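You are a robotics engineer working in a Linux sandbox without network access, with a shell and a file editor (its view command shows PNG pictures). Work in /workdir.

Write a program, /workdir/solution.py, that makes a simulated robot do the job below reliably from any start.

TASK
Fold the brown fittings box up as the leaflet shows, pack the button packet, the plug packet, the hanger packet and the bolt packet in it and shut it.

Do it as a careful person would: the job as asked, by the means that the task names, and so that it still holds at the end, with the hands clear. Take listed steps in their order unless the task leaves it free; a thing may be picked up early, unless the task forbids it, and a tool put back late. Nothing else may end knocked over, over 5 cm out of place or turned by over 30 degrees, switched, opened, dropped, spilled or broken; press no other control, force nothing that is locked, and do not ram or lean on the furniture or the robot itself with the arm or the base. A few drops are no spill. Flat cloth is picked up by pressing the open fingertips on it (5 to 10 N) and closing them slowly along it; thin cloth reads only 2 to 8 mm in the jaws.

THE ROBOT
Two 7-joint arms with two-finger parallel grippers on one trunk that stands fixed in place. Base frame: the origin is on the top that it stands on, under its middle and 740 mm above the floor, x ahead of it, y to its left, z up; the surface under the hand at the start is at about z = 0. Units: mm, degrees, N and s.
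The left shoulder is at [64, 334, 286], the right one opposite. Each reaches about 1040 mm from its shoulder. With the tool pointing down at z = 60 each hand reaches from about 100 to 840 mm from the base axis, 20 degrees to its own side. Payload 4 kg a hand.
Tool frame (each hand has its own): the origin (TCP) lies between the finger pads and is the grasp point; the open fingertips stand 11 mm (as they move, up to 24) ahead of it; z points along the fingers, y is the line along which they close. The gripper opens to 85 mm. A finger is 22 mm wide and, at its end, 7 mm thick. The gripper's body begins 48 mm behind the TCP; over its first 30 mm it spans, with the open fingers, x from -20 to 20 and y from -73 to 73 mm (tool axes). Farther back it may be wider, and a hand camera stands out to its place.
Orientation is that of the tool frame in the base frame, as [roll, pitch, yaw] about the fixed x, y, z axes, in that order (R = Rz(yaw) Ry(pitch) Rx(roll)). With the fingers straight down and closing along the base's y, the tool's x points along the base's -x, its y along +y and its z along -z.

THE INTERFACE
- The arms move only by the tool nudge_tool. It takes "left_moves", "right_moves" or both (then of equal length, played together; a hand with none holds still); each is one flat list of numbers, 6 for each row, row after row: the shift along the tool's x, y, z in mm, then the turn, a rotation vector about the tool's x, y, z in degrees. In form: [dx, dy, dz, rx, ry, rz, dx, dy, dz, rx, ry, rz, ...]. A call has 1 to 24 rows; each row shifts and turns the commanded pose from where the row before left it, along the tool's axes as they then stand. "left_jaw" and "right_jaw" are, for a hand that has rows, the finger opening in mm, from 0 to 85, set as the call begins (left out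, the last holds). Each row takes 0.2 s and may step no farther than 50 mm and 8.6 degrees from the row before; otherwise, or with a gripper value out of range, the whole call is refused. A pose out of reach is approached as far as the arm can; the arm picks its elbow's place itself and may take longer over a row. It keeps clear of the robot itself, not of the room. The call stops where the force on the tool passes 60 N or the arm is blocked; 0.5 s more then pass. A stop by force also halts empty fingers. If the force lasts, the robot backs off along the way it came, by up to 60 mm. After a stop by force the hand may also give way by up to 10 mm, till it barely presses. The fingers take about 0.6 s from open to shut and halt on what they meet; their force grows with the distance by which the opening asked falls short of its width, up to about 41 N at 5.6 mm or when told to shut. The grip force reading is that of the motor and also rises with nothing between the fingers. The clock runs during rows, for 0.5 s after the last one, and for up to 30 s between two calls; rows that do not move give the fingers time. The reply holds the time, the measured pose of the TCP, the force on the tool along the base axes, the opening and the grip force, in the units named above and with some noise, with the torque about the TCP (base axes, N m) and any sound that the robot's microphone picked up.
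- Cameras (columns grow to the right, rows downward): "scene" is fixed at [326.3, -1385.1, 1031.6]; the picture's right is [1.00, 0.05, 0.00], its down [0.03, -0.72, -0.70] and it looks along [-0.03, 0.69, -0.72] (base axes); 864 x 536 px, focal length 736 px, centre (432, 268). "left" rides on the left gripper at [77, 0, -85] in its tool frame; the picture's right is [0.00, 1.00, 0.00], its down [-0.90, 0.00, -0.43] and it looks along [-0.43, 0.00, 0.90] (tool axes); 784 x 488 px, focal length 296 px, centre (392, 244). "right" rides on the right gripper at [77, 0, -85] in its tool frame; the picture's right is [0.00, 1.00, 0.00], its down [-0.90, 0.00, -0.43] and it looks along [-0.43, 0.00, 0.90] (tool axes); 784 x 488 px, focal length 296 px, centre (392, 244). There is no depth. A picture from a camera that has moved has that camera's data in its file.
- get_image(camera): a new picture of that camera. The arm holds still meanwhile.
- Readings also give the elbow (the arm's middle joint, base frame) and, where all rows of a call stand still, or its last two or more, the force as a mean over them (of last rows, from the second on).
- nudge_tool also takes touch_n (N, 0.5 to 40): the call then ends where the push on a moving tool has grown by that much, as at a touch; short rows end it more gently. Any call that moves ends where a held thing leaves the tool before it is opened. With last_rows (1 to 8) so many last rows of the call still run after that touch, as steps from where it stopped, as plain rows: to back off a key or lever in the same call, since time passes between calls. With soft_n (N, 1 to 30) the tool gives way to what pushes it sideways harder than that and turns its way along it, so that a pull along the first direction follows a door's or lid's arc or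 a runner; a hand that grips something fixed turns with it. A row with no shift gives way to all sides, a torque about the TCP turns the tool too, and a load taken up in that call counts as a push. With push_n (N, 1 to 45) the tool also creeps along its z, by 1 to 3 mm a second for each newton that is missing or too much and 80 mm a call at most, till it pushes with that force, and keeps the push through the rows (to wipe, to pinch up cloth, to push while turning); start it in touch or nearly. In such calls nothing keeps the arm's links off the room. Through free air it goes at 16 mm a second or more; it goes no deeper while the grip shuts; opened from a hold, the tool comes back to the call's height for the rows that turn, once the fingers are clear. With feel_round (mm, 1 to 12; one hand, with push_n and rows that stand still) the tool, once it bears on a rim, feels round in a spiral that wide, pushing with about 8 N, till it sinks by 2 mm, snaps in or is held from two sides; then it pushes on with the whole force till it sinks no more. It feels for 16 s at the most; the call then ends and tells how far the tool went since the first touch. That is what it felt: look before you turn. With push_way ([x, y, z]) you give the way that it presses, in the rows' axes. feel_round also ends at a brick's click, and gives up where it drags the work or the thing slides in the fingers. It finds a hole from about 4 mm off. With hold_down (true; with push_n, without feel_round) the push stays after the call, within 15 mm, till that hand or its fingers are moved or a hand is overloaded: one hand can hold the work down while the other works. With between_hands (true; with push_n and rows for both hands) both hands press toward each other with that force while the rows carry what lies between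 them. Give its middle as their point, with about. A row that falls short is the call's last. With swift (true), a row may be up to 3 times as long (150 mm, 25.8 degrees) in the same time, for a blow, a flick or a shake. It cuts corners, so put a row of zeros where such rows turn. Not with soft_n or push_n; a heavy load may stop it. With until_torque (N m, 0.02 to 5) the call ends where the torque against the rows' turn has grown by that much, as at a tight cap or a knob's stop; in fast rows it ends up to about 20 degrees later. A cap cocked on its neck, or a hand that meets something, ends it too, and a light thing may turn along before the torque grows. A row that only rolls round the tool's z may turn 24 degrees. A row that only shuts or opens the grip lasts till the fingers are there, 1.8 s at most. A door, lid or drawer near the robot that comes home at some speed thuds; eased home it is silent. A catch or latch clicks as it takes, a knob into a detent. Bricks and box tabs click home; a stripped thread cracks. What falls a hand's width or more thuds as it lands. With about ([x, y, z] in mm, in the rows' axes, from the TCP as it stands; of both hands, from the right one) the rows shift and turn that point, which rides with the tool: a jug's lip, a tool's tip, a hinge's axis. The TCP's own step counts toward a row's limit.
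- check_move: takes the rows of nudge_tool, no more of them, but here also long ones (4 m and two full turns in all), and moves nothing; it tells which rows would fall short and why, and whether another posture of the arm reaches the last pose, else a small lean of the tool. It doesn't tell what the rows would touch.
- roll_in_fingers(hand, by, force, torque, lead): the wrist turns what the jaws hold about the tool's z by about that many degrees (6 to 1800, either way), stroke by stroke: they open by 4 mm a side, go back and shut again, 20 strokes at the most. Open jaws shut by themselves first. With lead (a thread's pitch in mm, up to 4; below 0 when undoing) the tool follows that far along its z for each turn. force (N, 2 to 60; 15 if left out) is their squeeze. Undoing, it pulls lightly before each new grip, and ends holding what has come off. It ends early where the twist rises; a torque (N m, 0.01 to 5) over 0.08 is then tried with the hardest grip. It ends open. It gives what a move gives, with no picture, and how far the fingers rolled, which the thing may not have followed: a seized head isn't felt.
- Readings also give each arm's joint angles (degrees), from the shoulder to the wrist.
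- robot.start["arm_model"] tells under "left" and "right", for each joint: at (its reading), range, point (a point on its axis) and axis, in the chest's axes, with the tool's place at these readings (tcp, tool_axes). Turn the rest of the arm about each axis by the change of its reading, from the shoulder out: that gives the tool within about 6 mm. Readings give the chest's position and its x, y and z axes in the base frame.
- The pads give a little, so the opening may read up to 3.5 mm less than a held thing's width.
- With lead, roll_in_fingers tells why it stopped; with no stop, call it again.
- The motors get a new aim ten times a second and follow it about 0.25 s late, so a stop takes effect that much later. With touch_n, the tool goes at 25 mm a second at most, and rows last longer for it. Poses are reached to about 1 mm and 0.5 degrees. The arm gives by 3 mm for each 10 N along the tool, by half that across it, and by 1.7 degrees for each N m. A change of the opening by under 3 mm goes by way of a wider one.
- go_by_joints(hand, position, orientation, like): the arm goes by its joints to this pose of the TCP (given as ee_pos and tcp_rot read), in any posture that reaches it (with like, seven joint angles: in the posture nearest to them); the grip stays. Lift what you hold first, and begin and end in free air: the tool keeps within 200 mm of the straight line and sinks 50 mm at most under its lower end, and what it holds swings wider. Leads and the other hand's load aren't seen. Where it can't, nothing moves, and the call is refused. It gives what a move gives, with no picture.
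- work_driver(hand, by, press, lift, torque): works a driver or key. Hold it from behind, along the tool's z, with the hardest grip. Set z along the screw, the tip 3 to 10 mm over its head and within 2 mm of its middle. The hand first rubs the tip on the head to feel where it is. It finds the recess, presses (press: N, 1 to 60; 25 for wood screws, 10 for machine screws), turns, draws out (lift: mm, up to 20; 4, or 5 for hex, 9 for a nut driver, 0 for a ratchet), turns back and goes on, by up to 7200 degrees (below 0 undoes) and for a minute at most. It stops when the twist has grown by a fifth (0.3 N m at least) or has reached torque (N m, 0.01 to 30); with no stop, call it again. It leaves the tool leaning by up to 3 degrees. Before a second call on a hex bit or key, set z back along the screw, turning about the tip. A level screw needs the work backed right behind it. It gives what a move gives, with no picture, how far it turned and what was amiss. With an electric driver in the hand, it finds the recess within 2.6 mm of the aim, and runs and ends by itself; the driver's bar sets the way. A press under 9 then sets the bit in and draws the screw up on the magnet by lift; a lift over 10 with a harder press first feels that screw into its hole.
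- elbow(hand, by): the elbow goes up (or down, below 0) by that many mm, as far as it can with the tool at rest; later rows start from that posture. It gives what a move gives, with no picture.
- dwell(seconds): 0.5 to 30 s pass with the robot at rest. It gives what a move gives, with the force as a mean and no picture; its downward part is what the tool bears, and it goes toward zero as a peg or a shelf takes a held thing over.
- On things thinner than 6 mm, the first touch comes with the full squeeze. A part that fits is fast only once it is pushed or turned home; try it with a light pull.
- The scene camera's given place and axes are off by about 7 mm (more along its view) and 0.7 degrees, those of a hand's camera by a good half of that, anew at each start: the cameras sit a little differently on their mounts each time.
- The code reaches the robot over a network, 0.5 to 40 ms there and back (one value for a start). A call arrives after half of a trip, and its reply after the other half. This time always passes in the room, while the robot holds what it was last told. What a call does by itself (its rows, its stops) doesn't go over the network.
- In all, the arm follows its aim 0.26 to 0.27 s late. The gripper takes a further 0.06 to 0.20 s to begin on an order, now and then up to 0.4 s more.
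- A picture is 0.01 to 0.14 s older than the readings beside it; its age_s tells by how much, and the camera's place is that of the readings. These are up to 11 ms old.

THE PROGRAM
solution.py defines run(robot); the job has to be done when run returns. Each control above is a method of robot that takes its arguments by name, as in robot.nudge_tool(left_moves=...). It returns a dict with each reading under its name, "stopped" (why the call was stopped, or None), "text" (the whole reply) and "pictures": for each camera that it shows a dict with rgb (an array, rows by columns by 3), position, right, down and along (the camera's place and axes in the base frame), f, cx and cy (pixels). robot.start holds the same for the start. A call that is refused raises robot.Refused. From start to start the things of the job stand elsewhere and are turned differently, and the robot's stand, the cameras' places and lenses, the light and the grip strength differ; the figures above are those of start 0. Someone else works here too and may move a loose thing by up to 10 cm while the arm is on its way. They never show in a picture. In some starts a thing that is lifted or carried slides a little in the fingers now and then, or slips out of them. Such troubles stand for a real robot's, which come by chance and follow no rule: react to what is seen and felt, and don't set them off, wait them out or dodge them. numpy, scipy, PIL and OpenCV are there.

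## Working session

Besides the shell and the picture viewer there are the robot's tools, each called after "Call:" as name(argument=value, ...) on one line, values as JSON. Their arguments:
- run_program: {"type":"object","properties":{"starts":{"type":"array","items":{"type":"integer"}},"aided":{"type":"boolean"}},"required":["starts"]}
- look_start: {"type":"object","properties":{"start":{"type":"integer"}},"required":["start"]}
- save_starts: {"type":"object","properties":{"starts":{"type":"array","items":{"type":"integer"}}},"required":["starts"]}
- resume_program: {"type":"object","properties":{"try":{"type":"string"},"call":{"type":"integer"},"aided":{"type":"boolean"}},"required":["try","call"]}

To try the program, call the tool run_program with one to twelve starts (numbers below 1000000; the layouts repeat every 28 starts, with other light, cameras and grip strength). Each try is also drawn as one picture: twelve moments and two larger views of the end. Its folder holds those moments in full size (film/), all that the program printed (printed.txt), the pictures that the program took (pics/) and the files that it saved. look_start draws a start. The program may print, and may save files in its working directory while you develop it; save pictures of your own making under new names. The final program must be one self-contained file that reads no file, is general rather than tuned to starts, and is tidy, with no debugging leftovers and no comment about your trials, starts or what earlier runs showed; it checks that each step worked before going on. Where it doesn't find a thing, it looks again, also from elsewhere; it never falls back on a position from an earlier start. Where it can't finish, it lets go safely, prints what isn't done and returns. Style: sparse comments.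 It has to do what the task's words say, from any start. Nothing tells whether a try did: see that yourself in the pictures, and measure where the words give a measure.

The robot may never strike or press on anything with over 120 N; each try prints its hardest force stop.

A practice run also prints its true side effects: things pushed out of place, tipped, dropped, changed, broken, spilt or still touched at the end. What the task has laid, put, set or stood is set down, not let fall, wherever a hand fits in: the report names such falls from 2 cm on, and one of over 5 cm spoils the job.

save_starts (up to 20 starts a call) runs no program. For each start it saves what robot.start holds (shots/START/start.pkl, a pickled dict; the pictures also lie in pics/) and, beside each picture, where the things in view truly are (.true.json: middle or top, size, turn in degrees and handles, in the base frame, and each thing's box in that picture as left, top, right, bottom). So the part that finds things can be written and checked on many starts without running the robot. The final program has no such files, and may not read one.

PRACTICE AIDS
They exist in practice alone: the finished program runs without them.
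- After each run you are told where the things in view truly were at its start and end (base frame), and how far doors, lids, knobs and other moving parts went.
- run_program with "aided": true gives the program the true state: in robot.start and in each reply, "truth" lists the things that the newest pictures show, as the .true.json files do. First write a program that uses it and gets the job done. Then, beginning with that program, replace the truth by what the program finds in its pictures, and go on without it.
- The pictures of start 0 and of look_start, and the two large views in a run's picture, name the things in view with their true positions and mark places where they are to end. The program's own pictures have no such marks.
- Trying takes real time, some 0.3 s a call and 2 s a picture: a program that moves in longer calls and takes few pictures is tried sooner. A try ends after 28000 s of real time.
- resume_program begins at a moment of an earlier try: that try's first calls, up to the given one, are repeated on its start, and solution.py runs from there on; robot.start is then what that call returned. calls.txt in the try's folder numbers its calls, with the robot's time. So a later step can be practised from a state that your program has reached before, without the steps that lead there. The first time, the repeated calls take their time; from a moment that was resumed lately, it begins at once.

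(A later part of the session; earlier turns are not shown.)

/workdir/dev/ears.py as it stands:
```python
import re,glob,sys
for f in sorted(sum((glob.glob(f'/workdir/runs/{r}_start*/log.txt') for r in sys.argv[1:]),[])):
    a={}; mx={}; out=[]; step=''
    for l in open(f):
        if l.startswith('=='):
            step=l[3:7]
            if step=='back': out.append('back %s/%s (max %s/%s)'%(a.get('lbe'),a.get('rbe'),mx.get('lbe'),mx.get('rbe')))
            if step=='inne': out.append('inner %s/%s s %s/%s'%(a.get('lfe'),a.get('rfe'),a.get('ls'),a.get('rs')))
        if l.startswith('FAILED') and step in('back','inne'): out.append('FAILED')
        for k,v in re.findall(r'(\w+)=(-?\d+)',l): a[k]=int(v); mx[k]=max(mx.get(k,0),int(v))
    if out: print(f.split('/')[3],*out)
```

Call:
run_program(starts=[31,50,39,52,2,24,62,65], aided=true)

```text
start 31: the program ran to its end; ended at 1227 s after 644 calls; force stops 0; side effects: none; picture: runs/064_start31/film.png
truly, at the start (base frame, mm): brown fittings box middle [154.0, -134.0, 2.0], turned -175.0 degrees; button packet middle [244.0, 314.0, 10.0], turned -127.0 degrees; brown fittings box inside top [154.0, -136.0, 3.0], turned -175.0 degrees; plug packet middle [23.0, 110.0, 9.0], turned 16.0 degrees; hanger packet middle [185.0, 173.0, 9.0], turned -147.0 degrees; bolt packet middle [80.0, 187.0, 9.0], turned -4.0 degrees; brown fittings box left front ear middle [258.0, -17.0, 2.0], turned to -0.0 degrees (shut 90.0, open 0.0); brown fittings box left side middle [267.0, -125.0, 2.0], turned to -0.0 degrees (shut 90.0, open 0.0); brown fittings box left back ear middle [276.0, -232.0, 2.0], turned to 0.0 degrees (shut 90.0, open 0.0); brown fittings box front wall middle [145.0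, -26.0, 2.0], turned to -0.0 degrees (shut 90.0, open 0.0); brown fittings box wall top middle [143.0, 4.0, 2.0], turned to -0.0 degrees (shut 90.0, open 0.0); brown fittings box inner wall middle [140.0, 33.0, 2.0], turned to -0.0 degrees (shut 90.0, open 0.0); brown fittings box back wall middle [163.0, -242.0, 2.0], turned to -0.0 degrees (shut 90.0, open 0.0); brown fittings box left lid wing middle [274.0, -339.0, 2.0], turned to 0.0 degrees (shut 90.0, open 0.0); brown fittings box right front ear middle [33.0, -36.0, 2.0], turned to -0.0 degrees (shut 90.0, open 0.0)
truly, at the end (base frame, mm): brown fittings box middle [272.0, 70.0, 2.0], turned 174.0 degrees; button packet middle [301.0, 29.0, 13.0], turned -6.0 degrees; plug packet middle [228.0, 39.0, 12.0], turned -6.0 degrees; hanger packet middle [309.0, 90.0, 12.0], turned 174.0 degrees; bolt packet middle [233.0, 98.0, 12.0], turned 174.0 degrees; brown fittings box wall top middle [280.0, 148.0, 55.0], turned to 83.3 degrees (shut 90.0, open 0.0); brown fittings box lid middle [271.0, 63.0, 54.0], turned to 92.7 degrees (shut 90.0, open 0.0); brown fittings box front wall middle [280.0, 151.0, 28.0], turned to 89.5 degrees (shut 90.0, open 0.0); brown fittings box inner wall middle [279.0, 144.0, 29.0], turned to 95.8 degrees (shut 90.0, open 0.0); brown fittings box lid flap middle [279.0, 140.0, 32.0], turned to 87.1 degrees (shut 90.0, open 0.0); brown fittings box left front ear middle [337.0, 142.0, 28.0], turned to 89.6 degrees (shut 90.0, open 0.0); brown fittings box left lid wing middle [353.0, 58.0, 34.0], turned to 90.4 degrees (shut 90.0, open 0.0); brown fittings box back wall middle [264.0, -13.0, 28.0], turned to 87.6 degrees (shut 90.0, open 0.0); brown fittings box left side middle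 [358.0, 61.0, 28.0], turned to 89.3 degrees (shut 90.0, open 0.0); brown fittings box left back ear middle [322.0, -14.0, 28.0], turned to 89.6 degrees (shut 90.0, open 0.0); brown fittings box right side middle [186.0, 78.0, 28.0], turned to 89.9 degrees (shut 90.0, open 0.0)
truly, parts that move: brown fittings box left front ear turns from 90 (shut) to 0 (open) degrees: -0 at the start, -0.2 to 132.3 on the way, 89.6 at the end; brown fittings box left side turns from 90 (shut) to 0 (open) degrees: -0 at the start, -0 to 134.2 on the way, 89.3 at the end; brown fittings box left back ear turns from 90 (shut) to 0 (open) degrees: 0 at the start, -0.2 to 149.5 on the way, 89.6 at the end; brown fittings box front wall turns from 90 (shut) to 0 (open) degrees: -0 at the start, -0 to 90.8 on the way, 89.5 at the end; brown fittings box wall top turns from 90 (shut) to 0 (open) degrees: -0 at the start, -0 to 96.2 on the way, 83.3 at the end; brown fittings box inner wall turns from 90 (shut) to 0 (open) degrees: -0 at the start, -0 to 111.1 on the way, 95.8 at the end; brown fittings box back wall turns from 90 (shut) to 0 (open) degrees: -0 at the start, -0.5 to 90.5 on the way, 87.6 at the end; brown fittings box left lid wing turns from 90 (shut) to 0 (open) degrees: 0 at the start, 0 to 159.4 on the way, 90.4 at the end
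Trying again: the bolt packet isn't between the fingers

start 50: the program ran to its end; ended at 1068 s after 683 calls; force stops 0; side effects: fb hangers was dropped, not set down; picture: runs/064_start50/film.png
truly, at the start (base frame, mm): brown fittings box middle [59.0, -159.0, 2.0], turned -177.0 degrees; button packet middle [209.0, 189.0, 10.0], turned -116.0 degrees; brown fittings box inside top [59.0, -161.0, 3.0], turned -177.0 degrees; plug packet middle [129.0, 163.0, 9.0], turned -84.0 degrees; hanger packet middle [9.0, 156.0, 9.0], turned -57.0 degrees; bolt packet middle [226.0, 73.0, 9.0], turned 127.0 degrees; brown fittings box left front ear middle [168.0, -47.0, 2.0], turned to -0.0 degrees (shut 90.0, open 0.0); brown fittings box left side middle [172.0, -155.0, 2.0], turned to -0.0 degrees (shut 90.0, open 0.0); brown fittings box left back ear middle [177.0, -262.0, 2.0], turned to 0.0 degrees (shut 90.0, open 0.0); brown fittings box wall top middle [53.0, -21.0, 2.0], turned to -0.0 degrees (shut 90.0, open 0.0); brown fittings box front wall middle [55.0, -51.0, 2.0], turned to -0.0 degrees (shut 90.0, open 0.0); brown fittings box inner wall middle [52.0, 8.0, 2.0], turned to -0.0 degrees (shut 90.0, open 0.0)
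truly, at the end (base frame, mm): brown fittings box middle [236.0, -97.0, 2.0], turned 172.0 degrees; button packet middle [77.0, -681.0, 10.0], turned 180.0 degrees; brown fittings box inside top [236.0, -99.0, 3.0], turned 172.0 degrees; plug packet middle [-100.0, -639.0, 9.0], turned 180.0 degrees; hanger packet middle [131.0, -353.0, 23.0], turned -99.0 degrees; bolt packet middle [-281.0, 19.0, 9.0], turned 60.0 degrees; brown fittings box lid middle [209.0, -306.0, 2.0], turned to 0.5 degrees (shut 90.0, open 0.0); brown fittings box lid flap middle [196.0, -404.0, 2.0], turned to 0.6 degrees (shut 90.0, open 0.0); brown fittings box right lid wing middle [107.0, -296.0, 2.0], turned to 1.3 degrees (shut 90.0, open 0.0); brown fittings box left lid wing middle [310.0, -323.0, 2.0], turned to 0.0 degrees (shut 90.0, open 0.0); brown fittings box left front ear middle [310.0, -22.0, 33.0], turned to 78.3 degrees (shut 90.0, open 0.0); brown fittings box back wall middle [222.0, -204.0, 2.0], turned to -0.6 degrees (shut 90.0, open 0.0); brown fittings box right front ear middle [159.0, 22.0, 28.0], turned to -0.0 degrees (shut 90.0, open 0.0); brown fittings box right back ear middle [163.0, -167.0, 34.0], turned to 88.3 degrees (shut 90.0, open 0.0); brown fittings box front wall middle [251.0, 10.0, 2.0], turned to 0.1 degrees (shut 90.0, open 0.0); brown fittings box left back ear middle [288.0, -183.0, 34.0], turned to 88.8 degrees (shut 90.0, open 0.0)
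truly, parts that move: brown fittings box left front ear turns from 90 (shut) to 0 (open) degrees: -0 at the start, -0.7 to 134.5 on the way, 78.3 at the end; brown fittings box left side turns from 90 (shut) to 0 (open) degrees: -0 at the start, -0 to 134.6 on the way, 78.9 at the end; brown fittings box left back ear turns from 90 (shut) to 0 (open) degrees: 0 at the start, -0.7 to 151.6 on the way, 88.8 at the end; brown fittings box wall top turns from 90 (shut) to 0 (open) degrees: -0 at the start, -0 to -0 on the way, 0 at the end; brown fittings box front wall turns from 90 (shut) to 0 (open) degrees: -0 at the start, -0 to 0.1 on the way, 0.1 at the end; brown fittings box inner wall turns from 90 (shut) to 0 (open) degrees: -0 at the start, -0 to -0 on the way, 0 at the end; brown fittings box right side turns from 90 (shut) to 0 (open) degrees: -0 at the start, -0 to 134 on the way, 78.3 at the end; brown fittings box back wall turns from 90 (shut) to 0 (open) degrees: -0 at the start, -0.6 to 0.2 on the way, -0.6 at the end
Trying again: stopped in row 6 (right hand): the held thing left the tool; the commanded pose is now the measured one
Trying again: stopped (right hand): the held thing left the tool; the commanded pose is now the measured one
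Trying again: the right arm found no way
Trying again: the right arm found no way
Trying again: the right arm found no way
Trying again: the right arm found no way
Trying again: the right arm found no way
Trying again: the right arm found no way

start 39: the program ran to its end; ended at 1629 s after 885 calls; force stops 1, the hardest at 60 N; side effects: none; picture: runs/064_start39/film.png
truly, at the start (base frame, mm): brown fittings box middle [304.0, -366.0, 2.0], turned 30.0 degrees; button packet middle [448.0, -570.0, 10.0], turned 35.0 degrees; brown fittings box inside top [303.0, -365.0, 3.0], turned 30.0 degrees; plug packet middle [539.0, -445.0, 9.0], turned -71.0 degrees; hanger packet middle [609.0, -669.0, 9.0], turned -121.0 degrees; bolt packet middle [489.0, -632.0, 9.0], turned -109.0 degrees; box leaflet middle [421.0, -62.0, 133.0], turned -53.0 degrees; brown fittings box right lid wing middle [284.0, -129.0, 2.0], turned to 0.0 degrees (shut 90.0, open 0.0); brown fittings box inner wall middle [388.0, -511.0, 2.0], turned to -0.0 degrees (shut 90.0, open 0.0); brown fittings box wall top middle [373.0, -486.0, 2.0], turned to -0.0 degrees (shut 90.0, open 0.0); brown fittings box front wall middle [358.0, -460.0, 2.0], turned to -0.0 degrees (shut 90.0, open 0.0); brown fittings box right back ear middle [347.0, -217.0, 2.0], turned to 0.0 degrees (shut 90.0, open 0.0); brown fittings box left front ear middle [260.0, -516.0, 2.0], turned to -0.0 degrees (shut 90.0, open 0.0); brown fittings box lid flap middle [148.0, -99.0, 2.0], turned to 0.0 degrees (shut 90.0, open 0.0); brown fittings box right front ear middle [455.0, -402.0, 2.0], turned to -0.0 degrees (shut 90.0, open 0.0); brown fittings box lid middle [197.0, -184.0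, 2.0], turned to 0.0 degrees (shut 90.0, open 0.0)
truly, at the end (base frame, mm): brown fittings box middle [301.0, -486.0, 2.0], turned 20.0 degrees; button packet middle [698.0, -580.0, 10.0], turned 0.0 degrees; brown fittings box inside top [300.0, -484.0, 3.0], turned 20.0 degrees; plug packet middle [696.0, -339.0, 9.0], turned -179.0 degrees; hanger packet middle [609.0, -669.0, 9.0], turned -121.0 degrees; bolt packet middle [600.0, -760.0, 9.0], turned 180.0 degrees; brown fittings box inner wall middle [336.0, -582.0, 65.0], turned to 71.6 degrees (shut 90.0, open 0.0); brown fittings box wall top middle [342.0, -599.0, 43.0], turned to 16.6 degrees (shut 90.0, open 0.0); brown fittings box right front ear middle [390.0, -544.0, 33.0], turned to 76.2 degrees (shut 90.0, open 0.0); brown fittings box right side middle [387.0, -455.0, 28.0], turned to 78.2 degrees (shut 90.0, open 0.0); brown fittings box right back ear middle [334.0, -390.0, 33.0], turned to 87.9 degrees (shut 90.0, open 0.0); brown fittings box front wall middle [335.0, -580.0, 21.0], turned to 46.7 degrees (shut 90.0, open 0.0); brown fittings box left front ear middle [270.0, -587.0, 33.0], turned to 78.3 degrees (shut 90.0, open 0.0); brown fittings box left side middle [215.0, -517.0, 28.0], turned to 79.2 degrees (shut 90.0, open 0.0); brown fittings box back wall middle [264.0, -384.0, 2.0], turned to -0.0 degrees (shut 90.0, open 0.0); brown fittings box left back ear middle [215.0, -433.0, 33.0], turned to 87.4 degrees (shut 90.0, open 0.0)
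truly, parts that move: brown fittings box right lid wing turns from 90 (shut) to 0 (open) degrees: 0 at the start, 0 to 1 on the way, 1 at the end; brown fittings box inner wall turns from 90 (shut) to 0 (open) degrees: -0 at the start, -0 to 128.4 on the way, 71.6 at the end; brown fittings box wall top turns from 90 (shut) to 0 (open) degrees: -0 at the start, -28.6 to 96.3 on the way, 16.6 at the end; brown fittings box front wall turns from 90 (shut) to 0 (open) degrees: -0 at the start, -0 to 91.2 on the way, 46.7 at the end; brown fittings box right back ear turns from 90 (shut) to 0 (open) degrees: 0 at the start, -0.1 to 152 on the way, 87.9 at the end; brown fittings box left front ear turns from 90 (shut) to 0 (open) degrees: -0 at the start, -1.5 to 134.2 on the way, 78.3 at the end; brown fittings box lid flap turns from 90 (shut) to 0 (open) degrees: 0 at the start, 0 to 0.1 on the way, 0.1 at the end; brown fittings box right front ear turns from 90 (shut) to 0 (open) degrees: -0 at the start, -0 to 131.4 on the way, 76.2 at the end
Trying again: the tabs didn't click home
Trying again: the tabs didn't click home
Trying again: stopped in row 7 (right hand): the held thing left the tool; the commanded pose is now the measured one
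Trying again: the inner wall jammed
Trying again: the tabs didn't click home
Trying again: stopped in row 1 (right hand): the held thing left the tool; the commanded pose is now the measured one
Trying again: the tabs didn't click home
Trying again: stopped in row 8 (right hand): the force on the tool passed its limit at 60 N (the readings are from after the stop); the commanded pose is now the measured one

start 52: the program ran to its end; ended at 1379 s after 669 calls; force stops 0; side effects: none; picture: runs/064_start52/film.png
truly, at the start (base frame, mm): brown fittings box middle [69.0, 176.0, 2.0], turned 1.0 degrees; button packet middle [214.0, -253.0, 10.0], turned 64.0 degrees; brown fittings box inside top [69.0, 178.0, 3.0], turned 1.0 degrees; plug packet middle [248.0, -18.0, 9.0], turned -79.0 degrees; hanger packet middle [81.0, -183.0, 9.0], turned 139.0 degrees; bolt packet middle [92.0, -77.0, 9.0], turned -150.0 degrees; box leaflet middle [410.0, 151.0, 133.0], turned -87.0 degrees; brown fittings box right side middle [182.0, 177.0, 2.0], turned to -0.0 degrees (shut 90.0, open 0.0); brown fittings box right front ear middle [183.0, 70.0, 2.0], turned to -0.0 degrees (shut 90.0, open 0.0); brown fittings box right back ear middle [181.0, 285.0, 2.0], turned to 0.0 degrees (shut 90.0, open 0.0)
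truly, at the end (base frame, mm): brown fittings box middle [216.0, -126.0, 2.0], turned -141.0 degrees; button packet middle [269.0, -135.0, 13.0], turned -143.0 degrees; brown fittings box inside top [217.0, -127.0, 3.0], turned -141.0 degrees; plug packet middle [208.0, -177.0, 12.0], turned -141.0 degrees; hanger packet middle [229.0, -86.0, 12.0], turned -141.0 degrees; bolt packet middle [170.0, -131.0, 12.0], turned -142.0 degrees; brown fittings box lid middle [220.0, -132.0, 54.0], turned to 93.0 degrees (shut 90.0, open 0.0); brown fittings box wall top middle [167.0, -64.0, 55.0], turned to 85.4 degrees (shut 90.0, open 0.0); brown fittings box front wall middle [165.0, -62.0, 28.0], turned to 89.5 degrees (shut 90.0, open 0.0); brown fittings box inner wall middle [169.0, -67.0, 29.0], turned to 93.8 degrees (shut 90.0, open 0.0); brown fittings box lid flap middle [172.0, -71.0, 31.0], turned to 86.8 degrees (shut 90.0, open 0.0); brown fittings box right front ear middle [122.0, -100.0, 28.0], turned to 89.6 degrees (shut 90.0, open 0.0); brown fittings box back wall middle [267.0, -191.0, 28.0], turned to 87.7 degrees (shut 90.0, open 0.0); brown fittings box right lid wing middle [154.0, -180.0, 33.0], turned to 91.2 degrees (shut 90.0, open 0.0); brown fittings box left lid wing middle [282.0, -78.0, 33.0], turned to 90.8 degrees (shut 90.0, open 0.0); brown fittings box right back ear middle [220.0, -223.0, 28.0], turned to 89.5 degrees (shut 90.0, open 0.0)
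truly, parts that move: brown fittings box right side turns from 90 (shut) to 0 (open) degrees: -0 at the start, -0 to 134.8 on the way, 89.4 at the end; brown fittings box right front ear turns from 90 (shut) to 0 (open) degrees: -0 at the start, -1 to 132.3 on the way, 89.6 at the end; brown fittings box right back ear turns from 90 (shut) to 0 (open) degrees: 0 at the start, -1 to 151.6 on the way, 89.5 at the end; brown fittings box inner wall turns from 90 (shut) to 0 (open) degrees: -0 at the start, -0 to 108.4 on the way, 93.8 at the end; brown fittings box wall top turns from 90 (shut) to 0 (open) degrees: -0 at the start, -0 to 98.1 on the way, 85.4 at the end; brown fittings box front wall turns from 90 (shut) to 0 (open) degrees: -0 at the start, -0 to 90.9 on the way, 89.5 at the end; brown fittings box left front ear turns from 90 (shut) to 0 (open) degrees: -0 at the start, -0.2 to 130.4 on the way, 89.6 at the end; brown fittings box left side turns from 90 (shut) to 0 (open) degrees: -0 at the start, -0 to 134.2 on the way, 89.4 at the end

start 2: the program ran to its end; ended at 1448 s after 782 calls; force stops 0; side effects: none; picture: runs/064_start2/film.png
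truly, at the start (base frame, mm): brown fittings box middle [236.0, -152.0, 2.0], turned 152.0 degrees; button packet middle [270.0, 302.0, 10.0], turned -57.0 degrees; brown fittings box inside top [235.0, -154.0, 3.0], turned 152.0 degrees; plug packet middle [281.0, 190.0, 9.0], turned 1.0 degrees; hanger packet middle [172.0, 316.0, 9.0], turned -15.0 degrees; bolt packet middle [109.0, 144.0, 9.0], turned 80.0 degrees; brown fittings box left front ear middle [387.0, -111.0, 2.0], turned to -0.0 degrees (shut 90.0, open 0.0); brown fittings box inner wall middle [316.0, -5.0, 2.0], turned to -0.0 degrees (shut 90.0, open 0.0); brown fittings box wall top middle [302.0, -31.0, 2.0], turned to -0.0 degrees (shut 90.0, open 0.0); brown fittings box front wall middle [288.0, -57.0, 2.0], turned to -0.0 degrees (shut 90.0, open 0.0); brown fittings box left side middle [336.0, -206.0, 2.0], turned to -0.0 degrees (shut 90.0, open 0.0); brown fittings box right front ear middle [188.0, -4.0, 2.0], turned to -0.0 degrees (shut 90.0, open 0.0); brown fittings box right side middle [137.0, -98.0, 2.0], turned to -0.0 degrees (shut 90.0, open 0.0); brown fittings box left back ear middle [284.0, -301.0, 2.0], turned to 0.0 degrees (shut 90.0, open 0.0); brown fittings box back wall middle [185.0, -247.0, 2.0], turned to -0.0 degrees (shut 90.0, open 0.0); brown fittings box right back ear middle [86.0, -193.0, 2.0], turned to 0.0 degrees (shut 90.0, open 0.0)
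truly, at the end (base frame, mm): brown fittings box middle [252.0, 110.0, 2.0], turned -179.0 degrees; button packet middle [288.0, 72.0, 13.0], turned -1.0 degrees; plug packet middle [213.0, 74.0, 12.0], turned 1.0 degrees; hanger packet middle [285.0, 134.0, 12.0], turned 0.0 degrees; bolt packet middle [212.0, 134.0, 12.0], turned 0.0 degrees; brown fittings box wall top middle [251.0, 189.0, 55.0], turned to 84.4 degrees (shut 90.0, open 0.0); brown fittings box lid middle [252.0, 103.0, 53.0], turned to 93.2 degrees (shut 90.0, open 0.0); brown fittings box front wall middle [251.0, 192.0, 28.0], turned to 89.5 degrees (shut 90.0, open 0.0); brown fittings box inner wall middle [251.0, 185.0, 29.0], turned to 94.8 degrees (shut 90.0, open 0.0); brown fittings box lid flap middle [251.0, 181.0, 30.0], turned to 86.6 degrees (shut 90.0, open 0.0); brown fittings box left front ear middle [308.0, 189.0, 28.0], turned to 89.6 degrees (shut 90.0, open 0.0); brown fittings box left lid wing middle [334.0, 107.0, 33.0], turned to 90.3 degrees (shut 90.0, open 0.0); brown fittings box back wall middle [253.0, 28.0, 28.0], turned to 87.7 degrees (shut 90.0, open 0.0); brown fittings box left side middle [338.0, 111.0, 28.0], turned to 89.4 degrees (shut 90.0, open 0.0); brown fittings box left back ear middle [310.0, 33.0, 28.0], turned to 89.6 degrees (shut 90.0, open 0.0); brown fittings box right side middle [165.0, 109.0, 28.0], turned to 89.6 degrees (shut 90.0, open 0.0)
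truly, parts that move: brown fittings box left front ear turns from 90 (shut) to 0 (open) degrees: -0 at the start, -0 to 135.1 on the way, 89.6 at the end; brown fittings box inner wall turns from 90 (shut) to 0 (open) degrees: -0 at the start, -0 to 110.8 on the way, 94.8 at the end; brown fittings box wall top turns from 90 (shut) to 0 (open) degrees: -0 at the start, -0.1 to 97.2 on the way, 84.4 at the end; brown fittings box front wall turns from 90 (shut) to 0 (open) degrees: -0 at the start, -0 to 90.9 on the way, 89.5 at the end; brown fittings box left side turns from 90 (shut) to 0 (open) degrees: -0 at the start, -0 to 133.4 on the way, 89.4 at the end; brown fittings box right front ear turns from 90 (shut) to 0 (open) degrees: -0 at the start, -1 to 130.4 on the way, 89.6 at the end; brown fittings box right side turns from 90 (shut) to 0 (open) degrees: -0 at the start, -0 to 134.8 on the way, 89.6 at the end; brown fittings box left back ear turns from 90 (shut) to 0 (open) degrees: 0 at the start, -0.1 to 148.8 on the way, 89.6 at the end
Trying again: the tabs didn't click home
Trying again: the button packet isn't between the fingers

start 24: the program ran to its end; ended at 1422 s after 690 calls; force stops 0; side effects: none; picture: runs/064_start24/film.png
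truly, at the start (base frame, mm): brown fittings box middle [69.0, 176.0, 2.0], turned 1.0 degrees; button packet middle [214.0, -253.0, 10.0], turned 64.0 degrees; plug packet middle [248.0, -18.0, 9.0], turned -79.0 degrees; hanger packet middle [81.0, -183.0, 9.0], turned 139.0 degrees; bolt packet middle [92.0, -77.0, 9.0], turned -150.0 degrees; box leaflet middle [410.0, 151.0, 133.0], turned -87.0 degrees; brown fittings box right side middle [182.0, 177.0, 2.0], turned to -0.0 degrees (shut 90.0, open 0.0); brown fittings box right back ear middle [181.0, 285.0, 2.0], turned to 0.0 degrees (shut 90.0, open 0.0); brown fittings box right front ear middle [183.0, 70.0, 2.0], turned to -0.0 degrees (shut 90.0, open 0.0)
truly, at the end (base frame, mm): brown fittings box middle [220.0, -135.0, 2.0], turned -140.0 degrees; button packet middle [275.0, -143.0, 13.0], turned -142.0 degrees; brown fittings box inside top [221.0, -136.0, 3.0], turned -140.0 degrees; plug packet middle [210.0, -190.0, 12.0], turned -140.0 degrees; hanger packet middle [234.0, -93.0, 12.0], turned -140.0 degrees; bolt packet middle [174.0, -142.0, 12.0], turned -140.0 degrees; brown fittings box lid middle [224.0, -141.0, 54.0], turned to 92.5 degrees (shut 90.0, open 0.0); brown fittings box wall top middle [169.0, -75.0, 55.0], turned to 84.4 degrees (shut 90.0, open 0.0); brown fittings box front wall middle [167.0, -72.0, 28.0], turned to 89.5 degrees (shut 90.0, open 0.0); brown fittings box lid flap middle [175.0, -81.0, 32.0], turned to 87.3 degrees (shut 90.0, open 0.0); brown fittings box inner wall middle [172.0, -78.0, 29.0], turned to 94.7 degrees (shut 90.0, open 0.0); brown fittings box right front ear middle [125.0, -112.0, 28.0], turned to 89.6 degrees (shut 90.0, open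 0.0); brown fittings box back wall middle [272.0, -199.0, 28.0], turned to 87.6 degrees (shut 90.0, open 0.0); brown fittings box right lid wing middle [160.0, -190.0, 34.0], turned to 93.1 degrees (shut 90.0, open 0.0); brown fittings box left lid wing middle [285.0, -86.0, 34.0], turned to 90.1 degrees (shut 90.0, open 0.0); brown fittings box right back ear middle [226.0, -232.0, 28.0], turned to 89.5 degrees (shut 90.0, open 0.0)
truly, parts that move: brown fittings box right side turns from 90 (shut) to 0 (open) degrees: -0 at the start, -0 to 134.6 on the way, 89.4 at the end; brown fittings box right back ear turns from 90 (shut) to 0 (open) degrees: 0 at the start, -0.8 to 152 on the way, 89.5 at the end; brown fittings box right front ear turns from 90 (shut) to 0 (open) degrees: -0 at the start, -0.8 to 130.9 on the way, 89.6 at the end; brown fittings box inner wall turns from 90 (shut) to 0 (open) degrees: -0 at the start, -0 to 111 on the way, 94.7 at the end; brown fittings box wall top turns from 90 (shut) to 0 (open) degrees: -0 at the start, -0.1 to 98 on the way, 84.4 at the end; brown fittings box front wall turns from 90 (shut) to 0 (open) degrees: -0 at the start, -0 to 90.7 on the way, 89.5 at the end; brown fittings box left front ear turns from 90 (shut) to 0 (open) degrees: -0 at the start, -3.2 to 132.9 on the way, 89.6 at the end; brown fittings box left side turns from 90 (shut) to 0 (open) degrees: -0 at the start, -0 to 136.1 on the way, 89.3 at the end
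Trying again: the hanger packet isn't between the fingers

start 62: the program ran to its end; ended at 1318 s after 657 calls; force stops 0; side effects: none; picture: runs/064_start62/film.png
truly, at the start (base frame, mm): brown fittings box middle [241.0, -414.0, 2.0], turned 30.0 degrees; button packet middle [479.0, -565.0, 10.0], turned -176.0 degrees; brown fittings box inside top [240.0, -412.0, 3.0], turned 30.0 degrees; plug packet middle [566.0, -431.0, 9.0], turned -162.0 degrees; hanger packet middle [441.0, -640.0, 9.0], turned 129.0 degrees; bolt packet middle [576.0, -637.0, 9.0], turned 71.0 degrees; box leaflet middle [492.0, -94.0, 133.0], turned -58.0 degrees; brown fittings box right front ear middle [392.0, -450.0, 2.0], turned to -0.0 degrees (shut 90.0, open 0.0); brown fittings box right side middle [339.0, -357.0, 2.0], turned to -0.0 degrees (shut 90.0, open 0.0); brown fittings box right lid wing middle [222.0, -177.0, 2.0], turned to 0.0 degrees (shut 90.0, open 0.0); brown fittings box wall top middle [310.0, -534.0, 2.0], turned to -0.0 degrees (shut 90.0, open 0.0); brown fittings box front wall middle [295.0, -508.0, 2.0], turned to -0.0 degrees (shut 90.0, open 0.0); brown fittings box inner wall middle [324.0, -559.0, 2.0], turned to -0.0 degrees (shut 90.0, open 0.0); brown fittings box right back ear middle [285.0, -264.0, 2.0], turned to 0.0 degrees (shut 90.0, open 0.0); brown fittings box lid flap middle [85.0, -146.0, 2.0], turned to 0.0 degrees (shut 90.0, open 0.0); brown fittings box left front ear middle [197.0, -564.0, 2.0], turned to -0.0 degrees (shut 90.0, open 0.0)
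truly, at the end (base frame, mm): brown fittings box middle [400.0, -411.0, 2.0], turned -180.0 degrees; button packet middle [435.0, -449.0, 13.0], turned -180.0 degrees; plug packet middle [363.0, -447.0, 12.0], turned 0.0 degrees; hanger packet middle [436.0, -388.0, 12.0], turned 0.0 degrees; bolt packet middle [359.0, -387.0, 12.0], turned 0.0 degrees; brown fittings box lid middle [400.0, -418.0, 53.0], turned to 93.7 degrees (shut 90.0, open 0.0); brown fittings box wall top middle [400.0, -333.0, 55.0], turned to 82.4 degrees (shut 90.0, open 0.0); brown fittings box front wall middle [400.0, -330.0, 28.0], turned to 89.5 degrees (shut 90.0, open 0.0); brown fittings box inner wall middle [400.0, -337.0, 29.0], turned to 96.8 degrees (shut 90.0, open 0.0); brown fittings box lid flap middle [400.0, -341.0, 29.0], turned to 86.1 degrees (shut 90.0, open 0.0); brown fittings box back wall middle [400.0, -494.0, 28.0], turned to 87.7 degrees (shut 90.0, open 0.0); brown fittings box right front ear middle [343.0, -333.0, 28.0], turned to 89.6 degrees (shut 90.0, open 0.0); brown fittings box right lid wing middle [318.0, -416.0, 32.0], turned to 89.7 degrees (shut 90.0, open 0.0); brown fittings box right back ear middle [343.0, -490.0, 28.0], turned to 89.5 degrees (shut 90.0, open 0.0); brown fittings box left side middle [487.0, -411.0, 28.0], turned to 89.5 degrees (shut 90.0, open 0.0); brown fittings box right side middle [313.0, -411.0, 28.0], turned to 89.6 degrees (shut 90.0, open 0.0)
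truly, parts that move: brown fittings box right front ear turns from 90 (shut) to 0 (open) degrees: -0 at the start, -0.2 to 134.5 on the way, 89.6 at the end; brown fittings box right side turns from 90 (shut) to 0 (open) degrees: -0 at the start, -0 to 134.1 on the way, 89.6 at the end; brown fittings box right lid wing turns from 90 (shut) to 0 (open) degrees: 0 at the start, 0 to 157 on the way, 89.7 at the end; brown fittings box wall top turns from 90 (shut) to 0 (open) degrees: -0 at the start, -0 to 97 on the way, 82.4 at the end; brown fittings box front wall turns from 90 (shut) to 0 (open) degrees: -0 at the start, -0 to 90.9 on the way, 89.5 at the end; brown fittings box inner wall turns from 90 (shut) to 0 (open) degrees: -0 at the start, -0 to 104.1 on the way, 96.8 at the end; brown fittings box right back ear turns from 90 (shut) to 0 (open) degrees: 0 at the start, -0.4 to 148.6 on the way, 89.5 at the end; brown fittings box lid flap turns from 90 (shut) to 0 (open) degrees: 0 at the start, 0 to 113.2 on the way, 86.1 at the end

start 65: the program ran to its end; ended at 1427 s after 709 calls; force stops 0; side effects: none; picture: runs/064_start65/film.png
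truly, at the start (base frame, mm): brown fittings box middle [48.0, 144.0, 2.0], turned -3.0 degrees; button packet middle [114.0, -142.0, 10.0], turned 100.0 degrees; brown fittings box inside top [48.0, 146.0, 3.0], turned -3.0 degrees; hanger packet middle [204.0, -164.0, 9.0], turned -81.0 degrees; bolt packet middle [21.0, -161.0, 9.0], turned -28.0 degrees; box leaflet middle [401.0, 238.0, 133.0], turned -85.0 degrees; brown fittings box right side middle [161.0, 138.0, 2.0], turned to -0.0 degrees (shut 90.0, open 0.0); brown fittings box right back ear middle [166.0, 246.0, 2.0], turned to 0.0 degrees (shut 90.0, open 0.0)
truly, at the end (base frame, mm): brown fittings box middle [204.0, -52.0, 2.0], turned -145.0 degrees; button packet middle [253.0, -61.0, 13.0], turned -144.0 degrees; brown fittings box inside top [205.0, -53.0, 3.0], turned -145.0 degrees; plug packet middle [194.0, -104.0, 12.0], turned 35.0 degrees; hanger packet middle [216.0, -12.0, 12.0], turned 36.0 degrees; bolt packet middle [155.0, -56.0, 12.0], turned 36.0 degrees; brown fittings box lid middle [208.0, -58.0, 55.0], turned to 92.3 degrees (shut 90.0, open 0.0); brown fittings box wall top middle [158.0, 12.0, 55.0], turned to 88.0 degrees (shut 90.0, open 0.0); brown fittings box front wall middle [157.0, 15.0, 28.0], turned to 89.5 degrees (shut 90.0, open 0.0); brown fittings box lid flap middle [163.0, 5.0, 33.0], turned to 87.4 degrees (shut 90.0, open 0.0); brown fittings box inner wall middle [161.0, 9.0, 29.0], turned to 91.2 degrees (shut 90.0, open 0.0); brown fittings box right front ear middle [112.0, -21.0, 28.0], turned to 89.6 degrees (shut 90.0, open 0.0); brown fittings box back wall middle [252.0, -119.0, 28.0], turned to 87.6 degrees (shut 90.0, open 0.0);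 brown fittings box right lid wing middle [140.0, -102.0, 34.0], turned to 91.7 degrees (shut 90.0, open 0.0); brown fittings box left lid wing middle [273.0, -7.0, 34.0], turned to 90.6 degrees (shut 90.0, open 0.0); brown fittings box right back ear middle [203.0, -149.0, 28.0], turned to 89.5 degrees (shut 90.0, open 0.0)
truly, parts that move: brown fittings box right side turns from 90 (shut) to 0 (open) degrees: -0 at the start, -0 to 134.7 on the way, 89.3 at the end; brown fittings box right back ear turns from 90 (shut) to 0 (open) degrees: 0 at the start, -0.9 to 150.2 on the way, 89.5 at the end; brown fittings box inner wall turns from 90 (shut) to 0 (open) degrees: -0 at the start, -0 to 108 on the way, 91.2 at the end; brown fittings box wall top turns from 90 (shut) to 0 (open) degrees: -0 at the start, -0.1 to 97.3 on the way, 88 at the end; brown fittings box right front ear turns from 90 (shut) to 0 (open) degrees: -0 at the start, -0.9 to 131.4 on the way, 89.6 at the end; brown fittings box front wall turns from 90 (shut) to 0 (open) degrees: -0 at the start, -0 to 90.7 on the way, 89.5 at the end; brown fittings box left front ear turns from 90 (shut) to 0 (open) degrees: -0 at the start, -0.6 to 131.5 on the way, 89.6 at the end; brown fittings box left side turns from 90 (shut) to 0 (open) degrees: -0 at the start, -0 to 134.6 on the way, 89.3 at the end
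Trying again: the bolt packet isn't between the fingers
```

```bash
cd /workdir; python3 dev/ears.py 064; f=runs/064_start39/log.txt; n=$(grep -n "== inner" $f | head -1 | cut -d: -f1); ./lg 064 39 "$n,$((n+62))p" 150
```

```text
064_start2 inner 78/76 s 78/77 FAILED inner 90/90 s 89/89 back 87/88 (max 149/150)
064_start24 inner 76/76 s 78/77 back 90/89 (max 153/152)
064_start31 inner 77/76 s 77/77 back 88/90 (max 149/153)
064_start39 inner 78/76 s 79/76 FAILED inner 90/90 s 88/89 FAILED inner 78/86 s 79/89 FAILED inner 81/80 s 82/87 FAILED inner 78/87 s 79/90 FAILED inner 84/87 s 83/90 FAILED inner 78/88 s 80/90 FAILED inner 94/88 s 89/91 FAILED inner 78/87 s 79/89 FAILED
064_start52 inner 76/77 s 77/79 back 87/89 (max 148/152)
064_start62 inner 77/78 s 76/79 back 86/86 (max 148/148)
064_start65 inner 76/76 s 89/77 back 87/88 (max 148/150)
== inner call 312 t 674.0 cpu 72
with right -18 hold 28 [86 26] at [298 -361 41]
check_box [-2.3 1.1 -1.8] sh 0.64 pic65 ERR [-0.7 2.0 -0.1]
pinch 86 15 31 e 0 -1 0 F 0 -1 2 w 3.0 fw=13 rs=89 box [-0.7 -2.2 0.1]
check_box [-1.9 -0.6 0.2] sh 0.70 pic68 ERR [-1.1 2.9 0.1]
up -2 -107 83 e -2 -1 2 F 1 -2 1 w 0.0 fw=70 iw=15 lfe=83 ls=76 rfe=88 wt=14 box [0.4 -2.2 -0.8]
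over 1 -52 58 e 1 -2 3 F -1 -5 9 w 0.0 fw=91 iw=32 lfe=103 ls=87 rfe=99 wt=68 box [1.5 0.7 -1.2]
free -1 -195 90 e -1 1 -1 F 1 0 -2 w 0.0 fw=51 iw=16 lfe=79 ls=79 rfe=87 wt=36 box [1.1 -2.9 -0.1]
in 3 -59 59 e -2 1 0 F 0 -2 1 w 55.3 fw=90 iw=21 lfe=100 rfe=90 wt=47 box [1.0 -1.5 -0.3]
roll 48 42 4 -62 55 e 0 0 0 F 0 -2 2 w 48.8 iw=27 ls=82 wt=52 box [1.6 -0.7 -0.3]
roll 44 42 2 -62 51 e 0 0 0 F 0 -1 2 w 44.3 iw=29 lfe=98 ls=85 wt=63 box [1.0 -1.5 -0.3]
roll 44 42 3 -62 48 e 2 0 1 F 0 -2 4 w 44.3 iw=35 wt=66 box [0.2 -0.8 -0.3]
roll 40 40 1 -64 43 e 1 0 0 F 2 -1 3 w 40.1 iw=32 lfe=94 ls=88 wt=82 box [-1.2 -1.0 -0.8]
roll 37 24 0 -66 26 e 1 0 -1 F 1 0 1 w 38.2 iw=40 lfe=90 ls=90 wt=96 box [0.2 -0.8 -0.8]
roll 33 8 0 -68 10 e 0 -1 -1 F 0 1 1 w 33.3 iw=57 box [0.2 -0.8 -0.3]
roll 25 7 1 -72 10 e 1 -1 0 F 0 3 1 w 27.3 iw=66 wt=94 box [1.0 -1.5 -0.1]
roll 17 7 1 -76 10 e 1 -1 0 F 1 3 6 w 20.0 iw=93 wt=75 box [0.4 -2.2 -0.1]
roll 12 7 1 -79 11 e 1 -1 1 F 0 1 5 w 12.3 iw=108 ls=88 wt=69 box [0.2 -0.8 -0.1]
roll 0 7 1 -79 11 e 1 -1 0 F 1 0 6 w 9.3 iw=111 box [0.2 -0.8 -0.1]
click 0 1 -78 61 e 0 0 0 F 1 0 3 w 0.0 iw=109 box [0.1 0.6 -0.8]
click 0 -25 -76 61 e 0 0 0 F 0 0 2 w 0.0 box [0.1 0.6 -0.8]
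click 0 24 -76 61 e 0 0 0 F 0 0 2 w 0.0 box [0.1 0.6 -0.8]
FAILED the tabs didn't click home call 363 t 768.7 cpu 72 perform < fold < advance < finish
find_box (([292 -358 38] 1.73 0.66) ([292 -358 38] 1.73 0.66)) sh 0.66 pic71 ERR [-0.6 2.5 0.3]
find_box (([292 -359 38] 1.22 0.63) ([292 -359 38] 1.22 0.63)) sh 0.63 pic73 ERR [-0.4 2.1 0.3]
packet button (1.48 [698 -577 0.0] (66 40 20))
packet plug (1.76 [695 -336 1.5] (64 42 18))
packet hanger (1.65 [609 -667 60] (70 40 18))
packet bolt (2.82 [600 -756 1.5] (62 36 18))
== inner call 374 t 776.0 cpu 76
with right -18 hold 28 [86 26] at [292 -359 38]
check_box [-0.2 0.2 0.0] sh 0.61 pic78 ERR [-0.4 2.3 0.3]
pinch 87 15 32 e 0 0 0 F 0 1 0 w 3.0 box [0.4 -2.3 -0.3]
check_box [-1.5 -0.1 -0.0] sh 0.69 pic81 ERR [-1.6 3.2 0.1]
up 2 -105 82 e 2 1 1 F 1 1 0 w 0.0 iw=107 box [1.6 -3.2 -0.1]
over 0 -49 55 e 0 0 1 F 0 0 1 w 0.0 box [1.6 -3.2 -0.1]
free -1 -197 92 e -1 -1 1 F 2 0 1 w 0.0 box [1.6 -3.2 -0.1]
in 6 -61 58 e 1 -1 0 F 0 -2 0 w 56.0 fw=87 iw=61 ls=84 wt=50 box [0.8 -2.5 -0.5]
roll 48 42 4 -62 54 e 1 -1 0 F 1 -2 0 w 47.8 fw=90 lfe=93 box [0.8 -2.5 -0.5]
roll 44 42 2 -63 50 e 1 0 -1 F 0 -1 -1 w 44.4 box [0.8 -2.5 -0.5]
roll 44 42 1 -62 47 e 0 0 0 F 1 -2 0 w 44.4 box [-0.0 -1.9 -0.5]
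roll 40 40 0 -64 44 e 0 0 0 F 2 -2 3 w 40.7 iw=68 wt=48 box [0.6 -1.1 -0.5]
roll 37 24 1 -65 27 e 1 1 0 F 2 0 -1 w 45.6 fw=88 iw=120 lfe=89 wt=4 box [0.8 -2.5 -0.3]
roll 33 8 1 -68 11 e 1 -1 0 F 1 -3 2 w 33.0 iw=115 ls=86 wt=34 box [1.4 -1.8 -0.5]
roll 25 7 0 -72 11 e 0 0 0 F 2 0 0 w 28.0 iw=107 wt=52 box [1.2 -0.4 -0.5]
roll 17 7 0 -77 11 e 0 -1 1 F 0 -2 2 w 15.0 fw=90 iw=117 ls=88 wt=57 box [1.2 -0.4 -0.5]
roll 12 7 0 -79 10 e 0 -1 0 F 0 0 3 w 11.6 wt=60 box [0.4 0.3 -0.5]
roll 0 7 1 -80 11 e 1 -1 1 F 1 -3 6 w 9.6 iw=120 box [0.6 -1.1 -0.3]
click 0 0 -77 69 e 0 0 0 F 1 0 5 w 0.1 fw=43 iw=82 lfe=78 ls=80 rfe=86 wt=31 box [1.2 -0.4 -0.5]
click 0 -22 -76 67 e 0 0 0 F 3 1 6 w 0.1 fw=40 ls=83 wt=34 box [-6.1 1.6 -2.3]
click 0 20 -73 61 e 0 0 0 F -1 1 4 w 0.1 fw=44 iw=84 lfe=90 ls=90 wt=39 box [-0.0 -1.9 -0.3]
FAILED the tabs didn't click home call 422 t 855.1 cpu 77 perform < fold < advance < finish
find_box (([287 -360 37] 1.87 0.65) ([287 -360 37] 1.87 0.65)) sh 0.65 pic84 ERR [0.1 2.9 0.3]
find_box (([288 -360 37] 1.40 0.60) ([288 -360 37] 1.40 0.60)) sh 0.60 pic86 ERR [0.2 2.3 0.3]
packet button (1.48 [698 -577 0.0] (66 40 20))
packet plug (1.76 [695 -336 1.5] (64 42 18))
packet hanger (1.65 [609 -667 60] (70 40 18))
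packet bolt (2.82 [600 -756 1.5] (62 36 18))
== (right [402 -425 50]) call 433 t 862.7 cpu 81
check_box [0.8 0.8 0.1] sh 0.67 pic91 ERR [1.3 2.5 0.3]
pinch 86 1 31 e 0 1 0 F 0 1 1 w 2.8 fw=42 iw=68 lfe=78 ls=79 wt=32 box [0.1 -2.3 -0.2]
carried [402 -425 50] [-7.3 34 -4.3 115 4.9 31 -40] 87 0 31 e 0 0 0 F -1 2 4 w 2.8 box [-0.3 -2.8 -0.3]
== inner call 445 t 891.3 cpu 82
```

```bash
cd /workdir; f=runs/064_start50/log.txt; n=$(grep -n "FAILED" $f | head -1 | cut -d: -f1); tail -n +$((n-4)) $f | grep -E "==|FAILED|park|picked|put|refused|packet hanger|HEARD" | cut -c1-180 | head -50
```

```text
packet hanger (1.19 [10 156 123] (70 40 18))
park hanger right 22.0 [-220 -640 0.0] 22.0 0
  picked hanger | tip 0 0 5 e 0 0 0 F 0 1 0 w 40.4 box [-334 -52 50]
FAILED stopped in row 6 (right hand): the held thing left the tool; the commanded pose is now the measured one call 294 t 647.3 cpu 72 play < move < shift_packet < park
packet hanger (1.32 [10 156 122] (70 40 18))
packet hanger (1.26 [10 155 122] (70 40 18))
park hanger right 22.0 [-20 -740 0.0] 22.0 0
  picked hanger | tip -1 -0 5 e -1 -0 1 F -1 -1 1 w 40.1 box [-332 -61 51]
HEARD thud
FAILED stopped (right hand): the held thing left the tool; the commanded pose is now the measured one call 343 t 731.8 cpu 77 jump < travel < shift_packet < park
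packet hanger (2.74 [129 -354 81] (70 18 40))
refused right 1 [-72 -5.3 0.6 126 -4.5 73 -15] [-12 28 0.0 135 2.0 59 0.9] [60 15 0.8 109 -0.4 56 0.9]
refused right 2 [-48 18 0.3 125 0.2 74 0.6] [-12 28 0.0 135 2.0 59 0.9] [60 15 0.8 109 -0.4 56 0.9]
refused right 4 [-47 19 1.0 127 7.3 73 5.4] [-12 28 0.0 135 2.0 59 0.9] [60 15 0.8 109 -0.4 56 0.9]
refused right 4 [-46 17 0.1 125 9.1 65 7.7] [-12 28 0.0 135 2.0 59 0.9] [60 15 0.8 109 -0.4 56 0.9]
refused right 4 [-6.7 23 0.1 127 4.8 59 4.0] [-12 28 0.0 135 2.0 59 0.9] [60 15 0.8 109 -0.4 56 0.9]
refused right 1 [-6.7 23 0.1 127 4.8 59 4.0] [-12 28 0.0 135 2.0 59 0.9] [60 15 0.8 109 -0.4 56 0.9]
refused right 2 [-10 29 0.3 130 9.1 55 0.9] [-12 28 0.0 135 2.0 59 0.9] [60 15 0.8 109 -0.4 56 0.9]
refused right 2 [-12 30 0.6 126 2.3 57 -1.6] [-12 28 0.0 135 2.0 59 0.9] [60 15 0.8 109 -0.4 56 0.9]
refused right 4 [-8.2 29 0.1 130 -0.9 60 1.4] [-12 28 0.0 135 2.0 59 0.9] [60 15 0.7 109 -0.4 56 0.9]
refused right 2 [-14 24 0.0 134 -5.2 55 6.9] [-12 28 0.0 135 2.0 59 0.9] [60 15 0.8 109 -0.4 56 0.9]
FAILED the right arm found no way call 413 t 849.2 cpu 83 travel < travel < hover < aim_at_packet
packet hanger (1.94 [126 -352 81] (70 18 40))
refused right 1 [-95 5.1 5.6 114 -0.6 61 100] [-11 28 0.0 135 1.8 59 0.8] [60 15 0.7 109 -0.4 56 0.9]
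refused right 2 [-47 20 0.0 132 6.4 64 45] [-11 28 0.0 135 1.8 59 0.8] [60 15 0.7 109 -0.4 56 0.9]
refused right 4 [-30 21 1.7 135 -16 65 12] [-11 28 0.0 135 1.8 59 0.8] [60 15 0.7 109 -0.4 56 0.9]
refused right 4 [-16 27 0.1 131 -18 71 0.3] [-11 28 0.0 135 1.8 59 0.8] [60 15 0.7 109 -0.4 56 0.9]
refused right 4 [-19 27 0.0 128 -17 70 15] [-11 28 0.0 135 1.8 59 0.8] [60 15 0.7 109 -0.4 56 0.9]
refused right 1 [-19 27 0.0 128 -17 70 15] [-11 28 0.0 135 1.8 59 0.8] [60 15 0.7 109 -0.4 56 0.9]
refused right 2 [-18 28 1.4 129 -14 63 13] [-11 28 0.0 135 1.8 59 0.8] [60 15 0.7 109 -0.4 56 0.9]
refused right 4 [-16 32 0.3 131 -15 63 7.1] [-11 28 0.0 135 1.8 59 0.8] [60 15 0.7 109 -0.4 56 0.9]
refused right 3 [-21 30 0.4 130 -17 60 -2.3] [-11 28 0.0 135 1.8 59 0.8] [60 15 0.7 109 -0.4 56 0.9]
refused right 4 [-20 30 0.5 129 -15 65 -16] [-11 28 0.0 135 1.8 59 0.8] [60 15 0.7 109 -0.4 56 0.9]
FAILED the right arm found no way call 447 t 887.2 cpu 87 travel < travel < hover < aim_at_packet
packet hanger (1.95 [126 -352 81] (70 18 40))
refused right 1 [-32 0.1 -26 121 1.3 74 4.8] [-11 28 0.0 135 1.8 59 0.8] [60 15 0.7 109 -0.4 56 0.9]
refused right 2 [-17 26 0.3 131 -5.6 63 6.7] [-11 28 0.0 135 1.8 59 0.8] [60 15 0.7 109 -0.4 56 0.9]
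refused right 2 [-14 14 -0.1 136 -8.2 54 0.8] [-11 28 0.0 135 1.8 59 0.8] [60 15 0.7 109 -0.4 56 0.9]
refused right 3 [-16 16 0.1 131 -18 46 2.3] [-11 28 0.0 135 1.8 59 0.8] [60 15 0.7 109 -0.4 56 0.9]
refused right 4 [-12 20 0.0 134 -12 50 -1.0] [-11 28 0.0 135 1.8 59 0.8] [60 15 0.7 109 -0.4 56 0.9]
refused right 1 [-12 20 0.0 134 -12 50 -1.0] [-11 28 0.0 135 1.8 59 0.8] [60 15 0.7 109 -0.4 56 0.9]
refused right 2 [-8.8 14 -1.6 136 -9.3 51 -2.8] [-11 28 0.0 135 1.8 59 0.8] [60 15 0.7 109 -0.4 56 0.9]
refused right 4 [-14 17 0.5 128 -13 50 2.5] [-11 28 0.0 135 1.8 59 0.8] [60 15 0.7 109 -0.4 56 0.9]
refused right 4 [-11 24 -0.3 132 4.3 60 1.9] [-11 28 0.0 135 1.8 59 0.8] [60 15 0.7 109 -0.4 56 0.9]
refused right 3 [-7.7 22 0.1 133 -2.2 59 1.9] [-11 28 0.0 135 1.8 59 0.8] [60 15 0.7 109 -0.4 56 0.9]
FAILED the right arm found no way call 486 t 927.6 cpu 92 travel < travel < hover < aim_at_packet
packet hanger (1.88 [126 -353 81] (70 18 40))
refused right 1 [-95 5.1 5.3 114 -0.8 61 101] [-11 28 0.0 135 1.9 59 0.8] [60 15 0.7 109 -0.4 56 0.9]
refused right 2 [-51 20 -0.3 124 -7.3 65 35] [-11 28 0.0 135 1.9 59 0.8] [60 15 0.7 109 -0.4 56 0.9]
refused right 3 [-14 34 0.2 132 10 58 2.8] [-11 28 0.0 135 1.9 59 0.8] [60 15 0.7 109 -0.4 56 0.9]
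```

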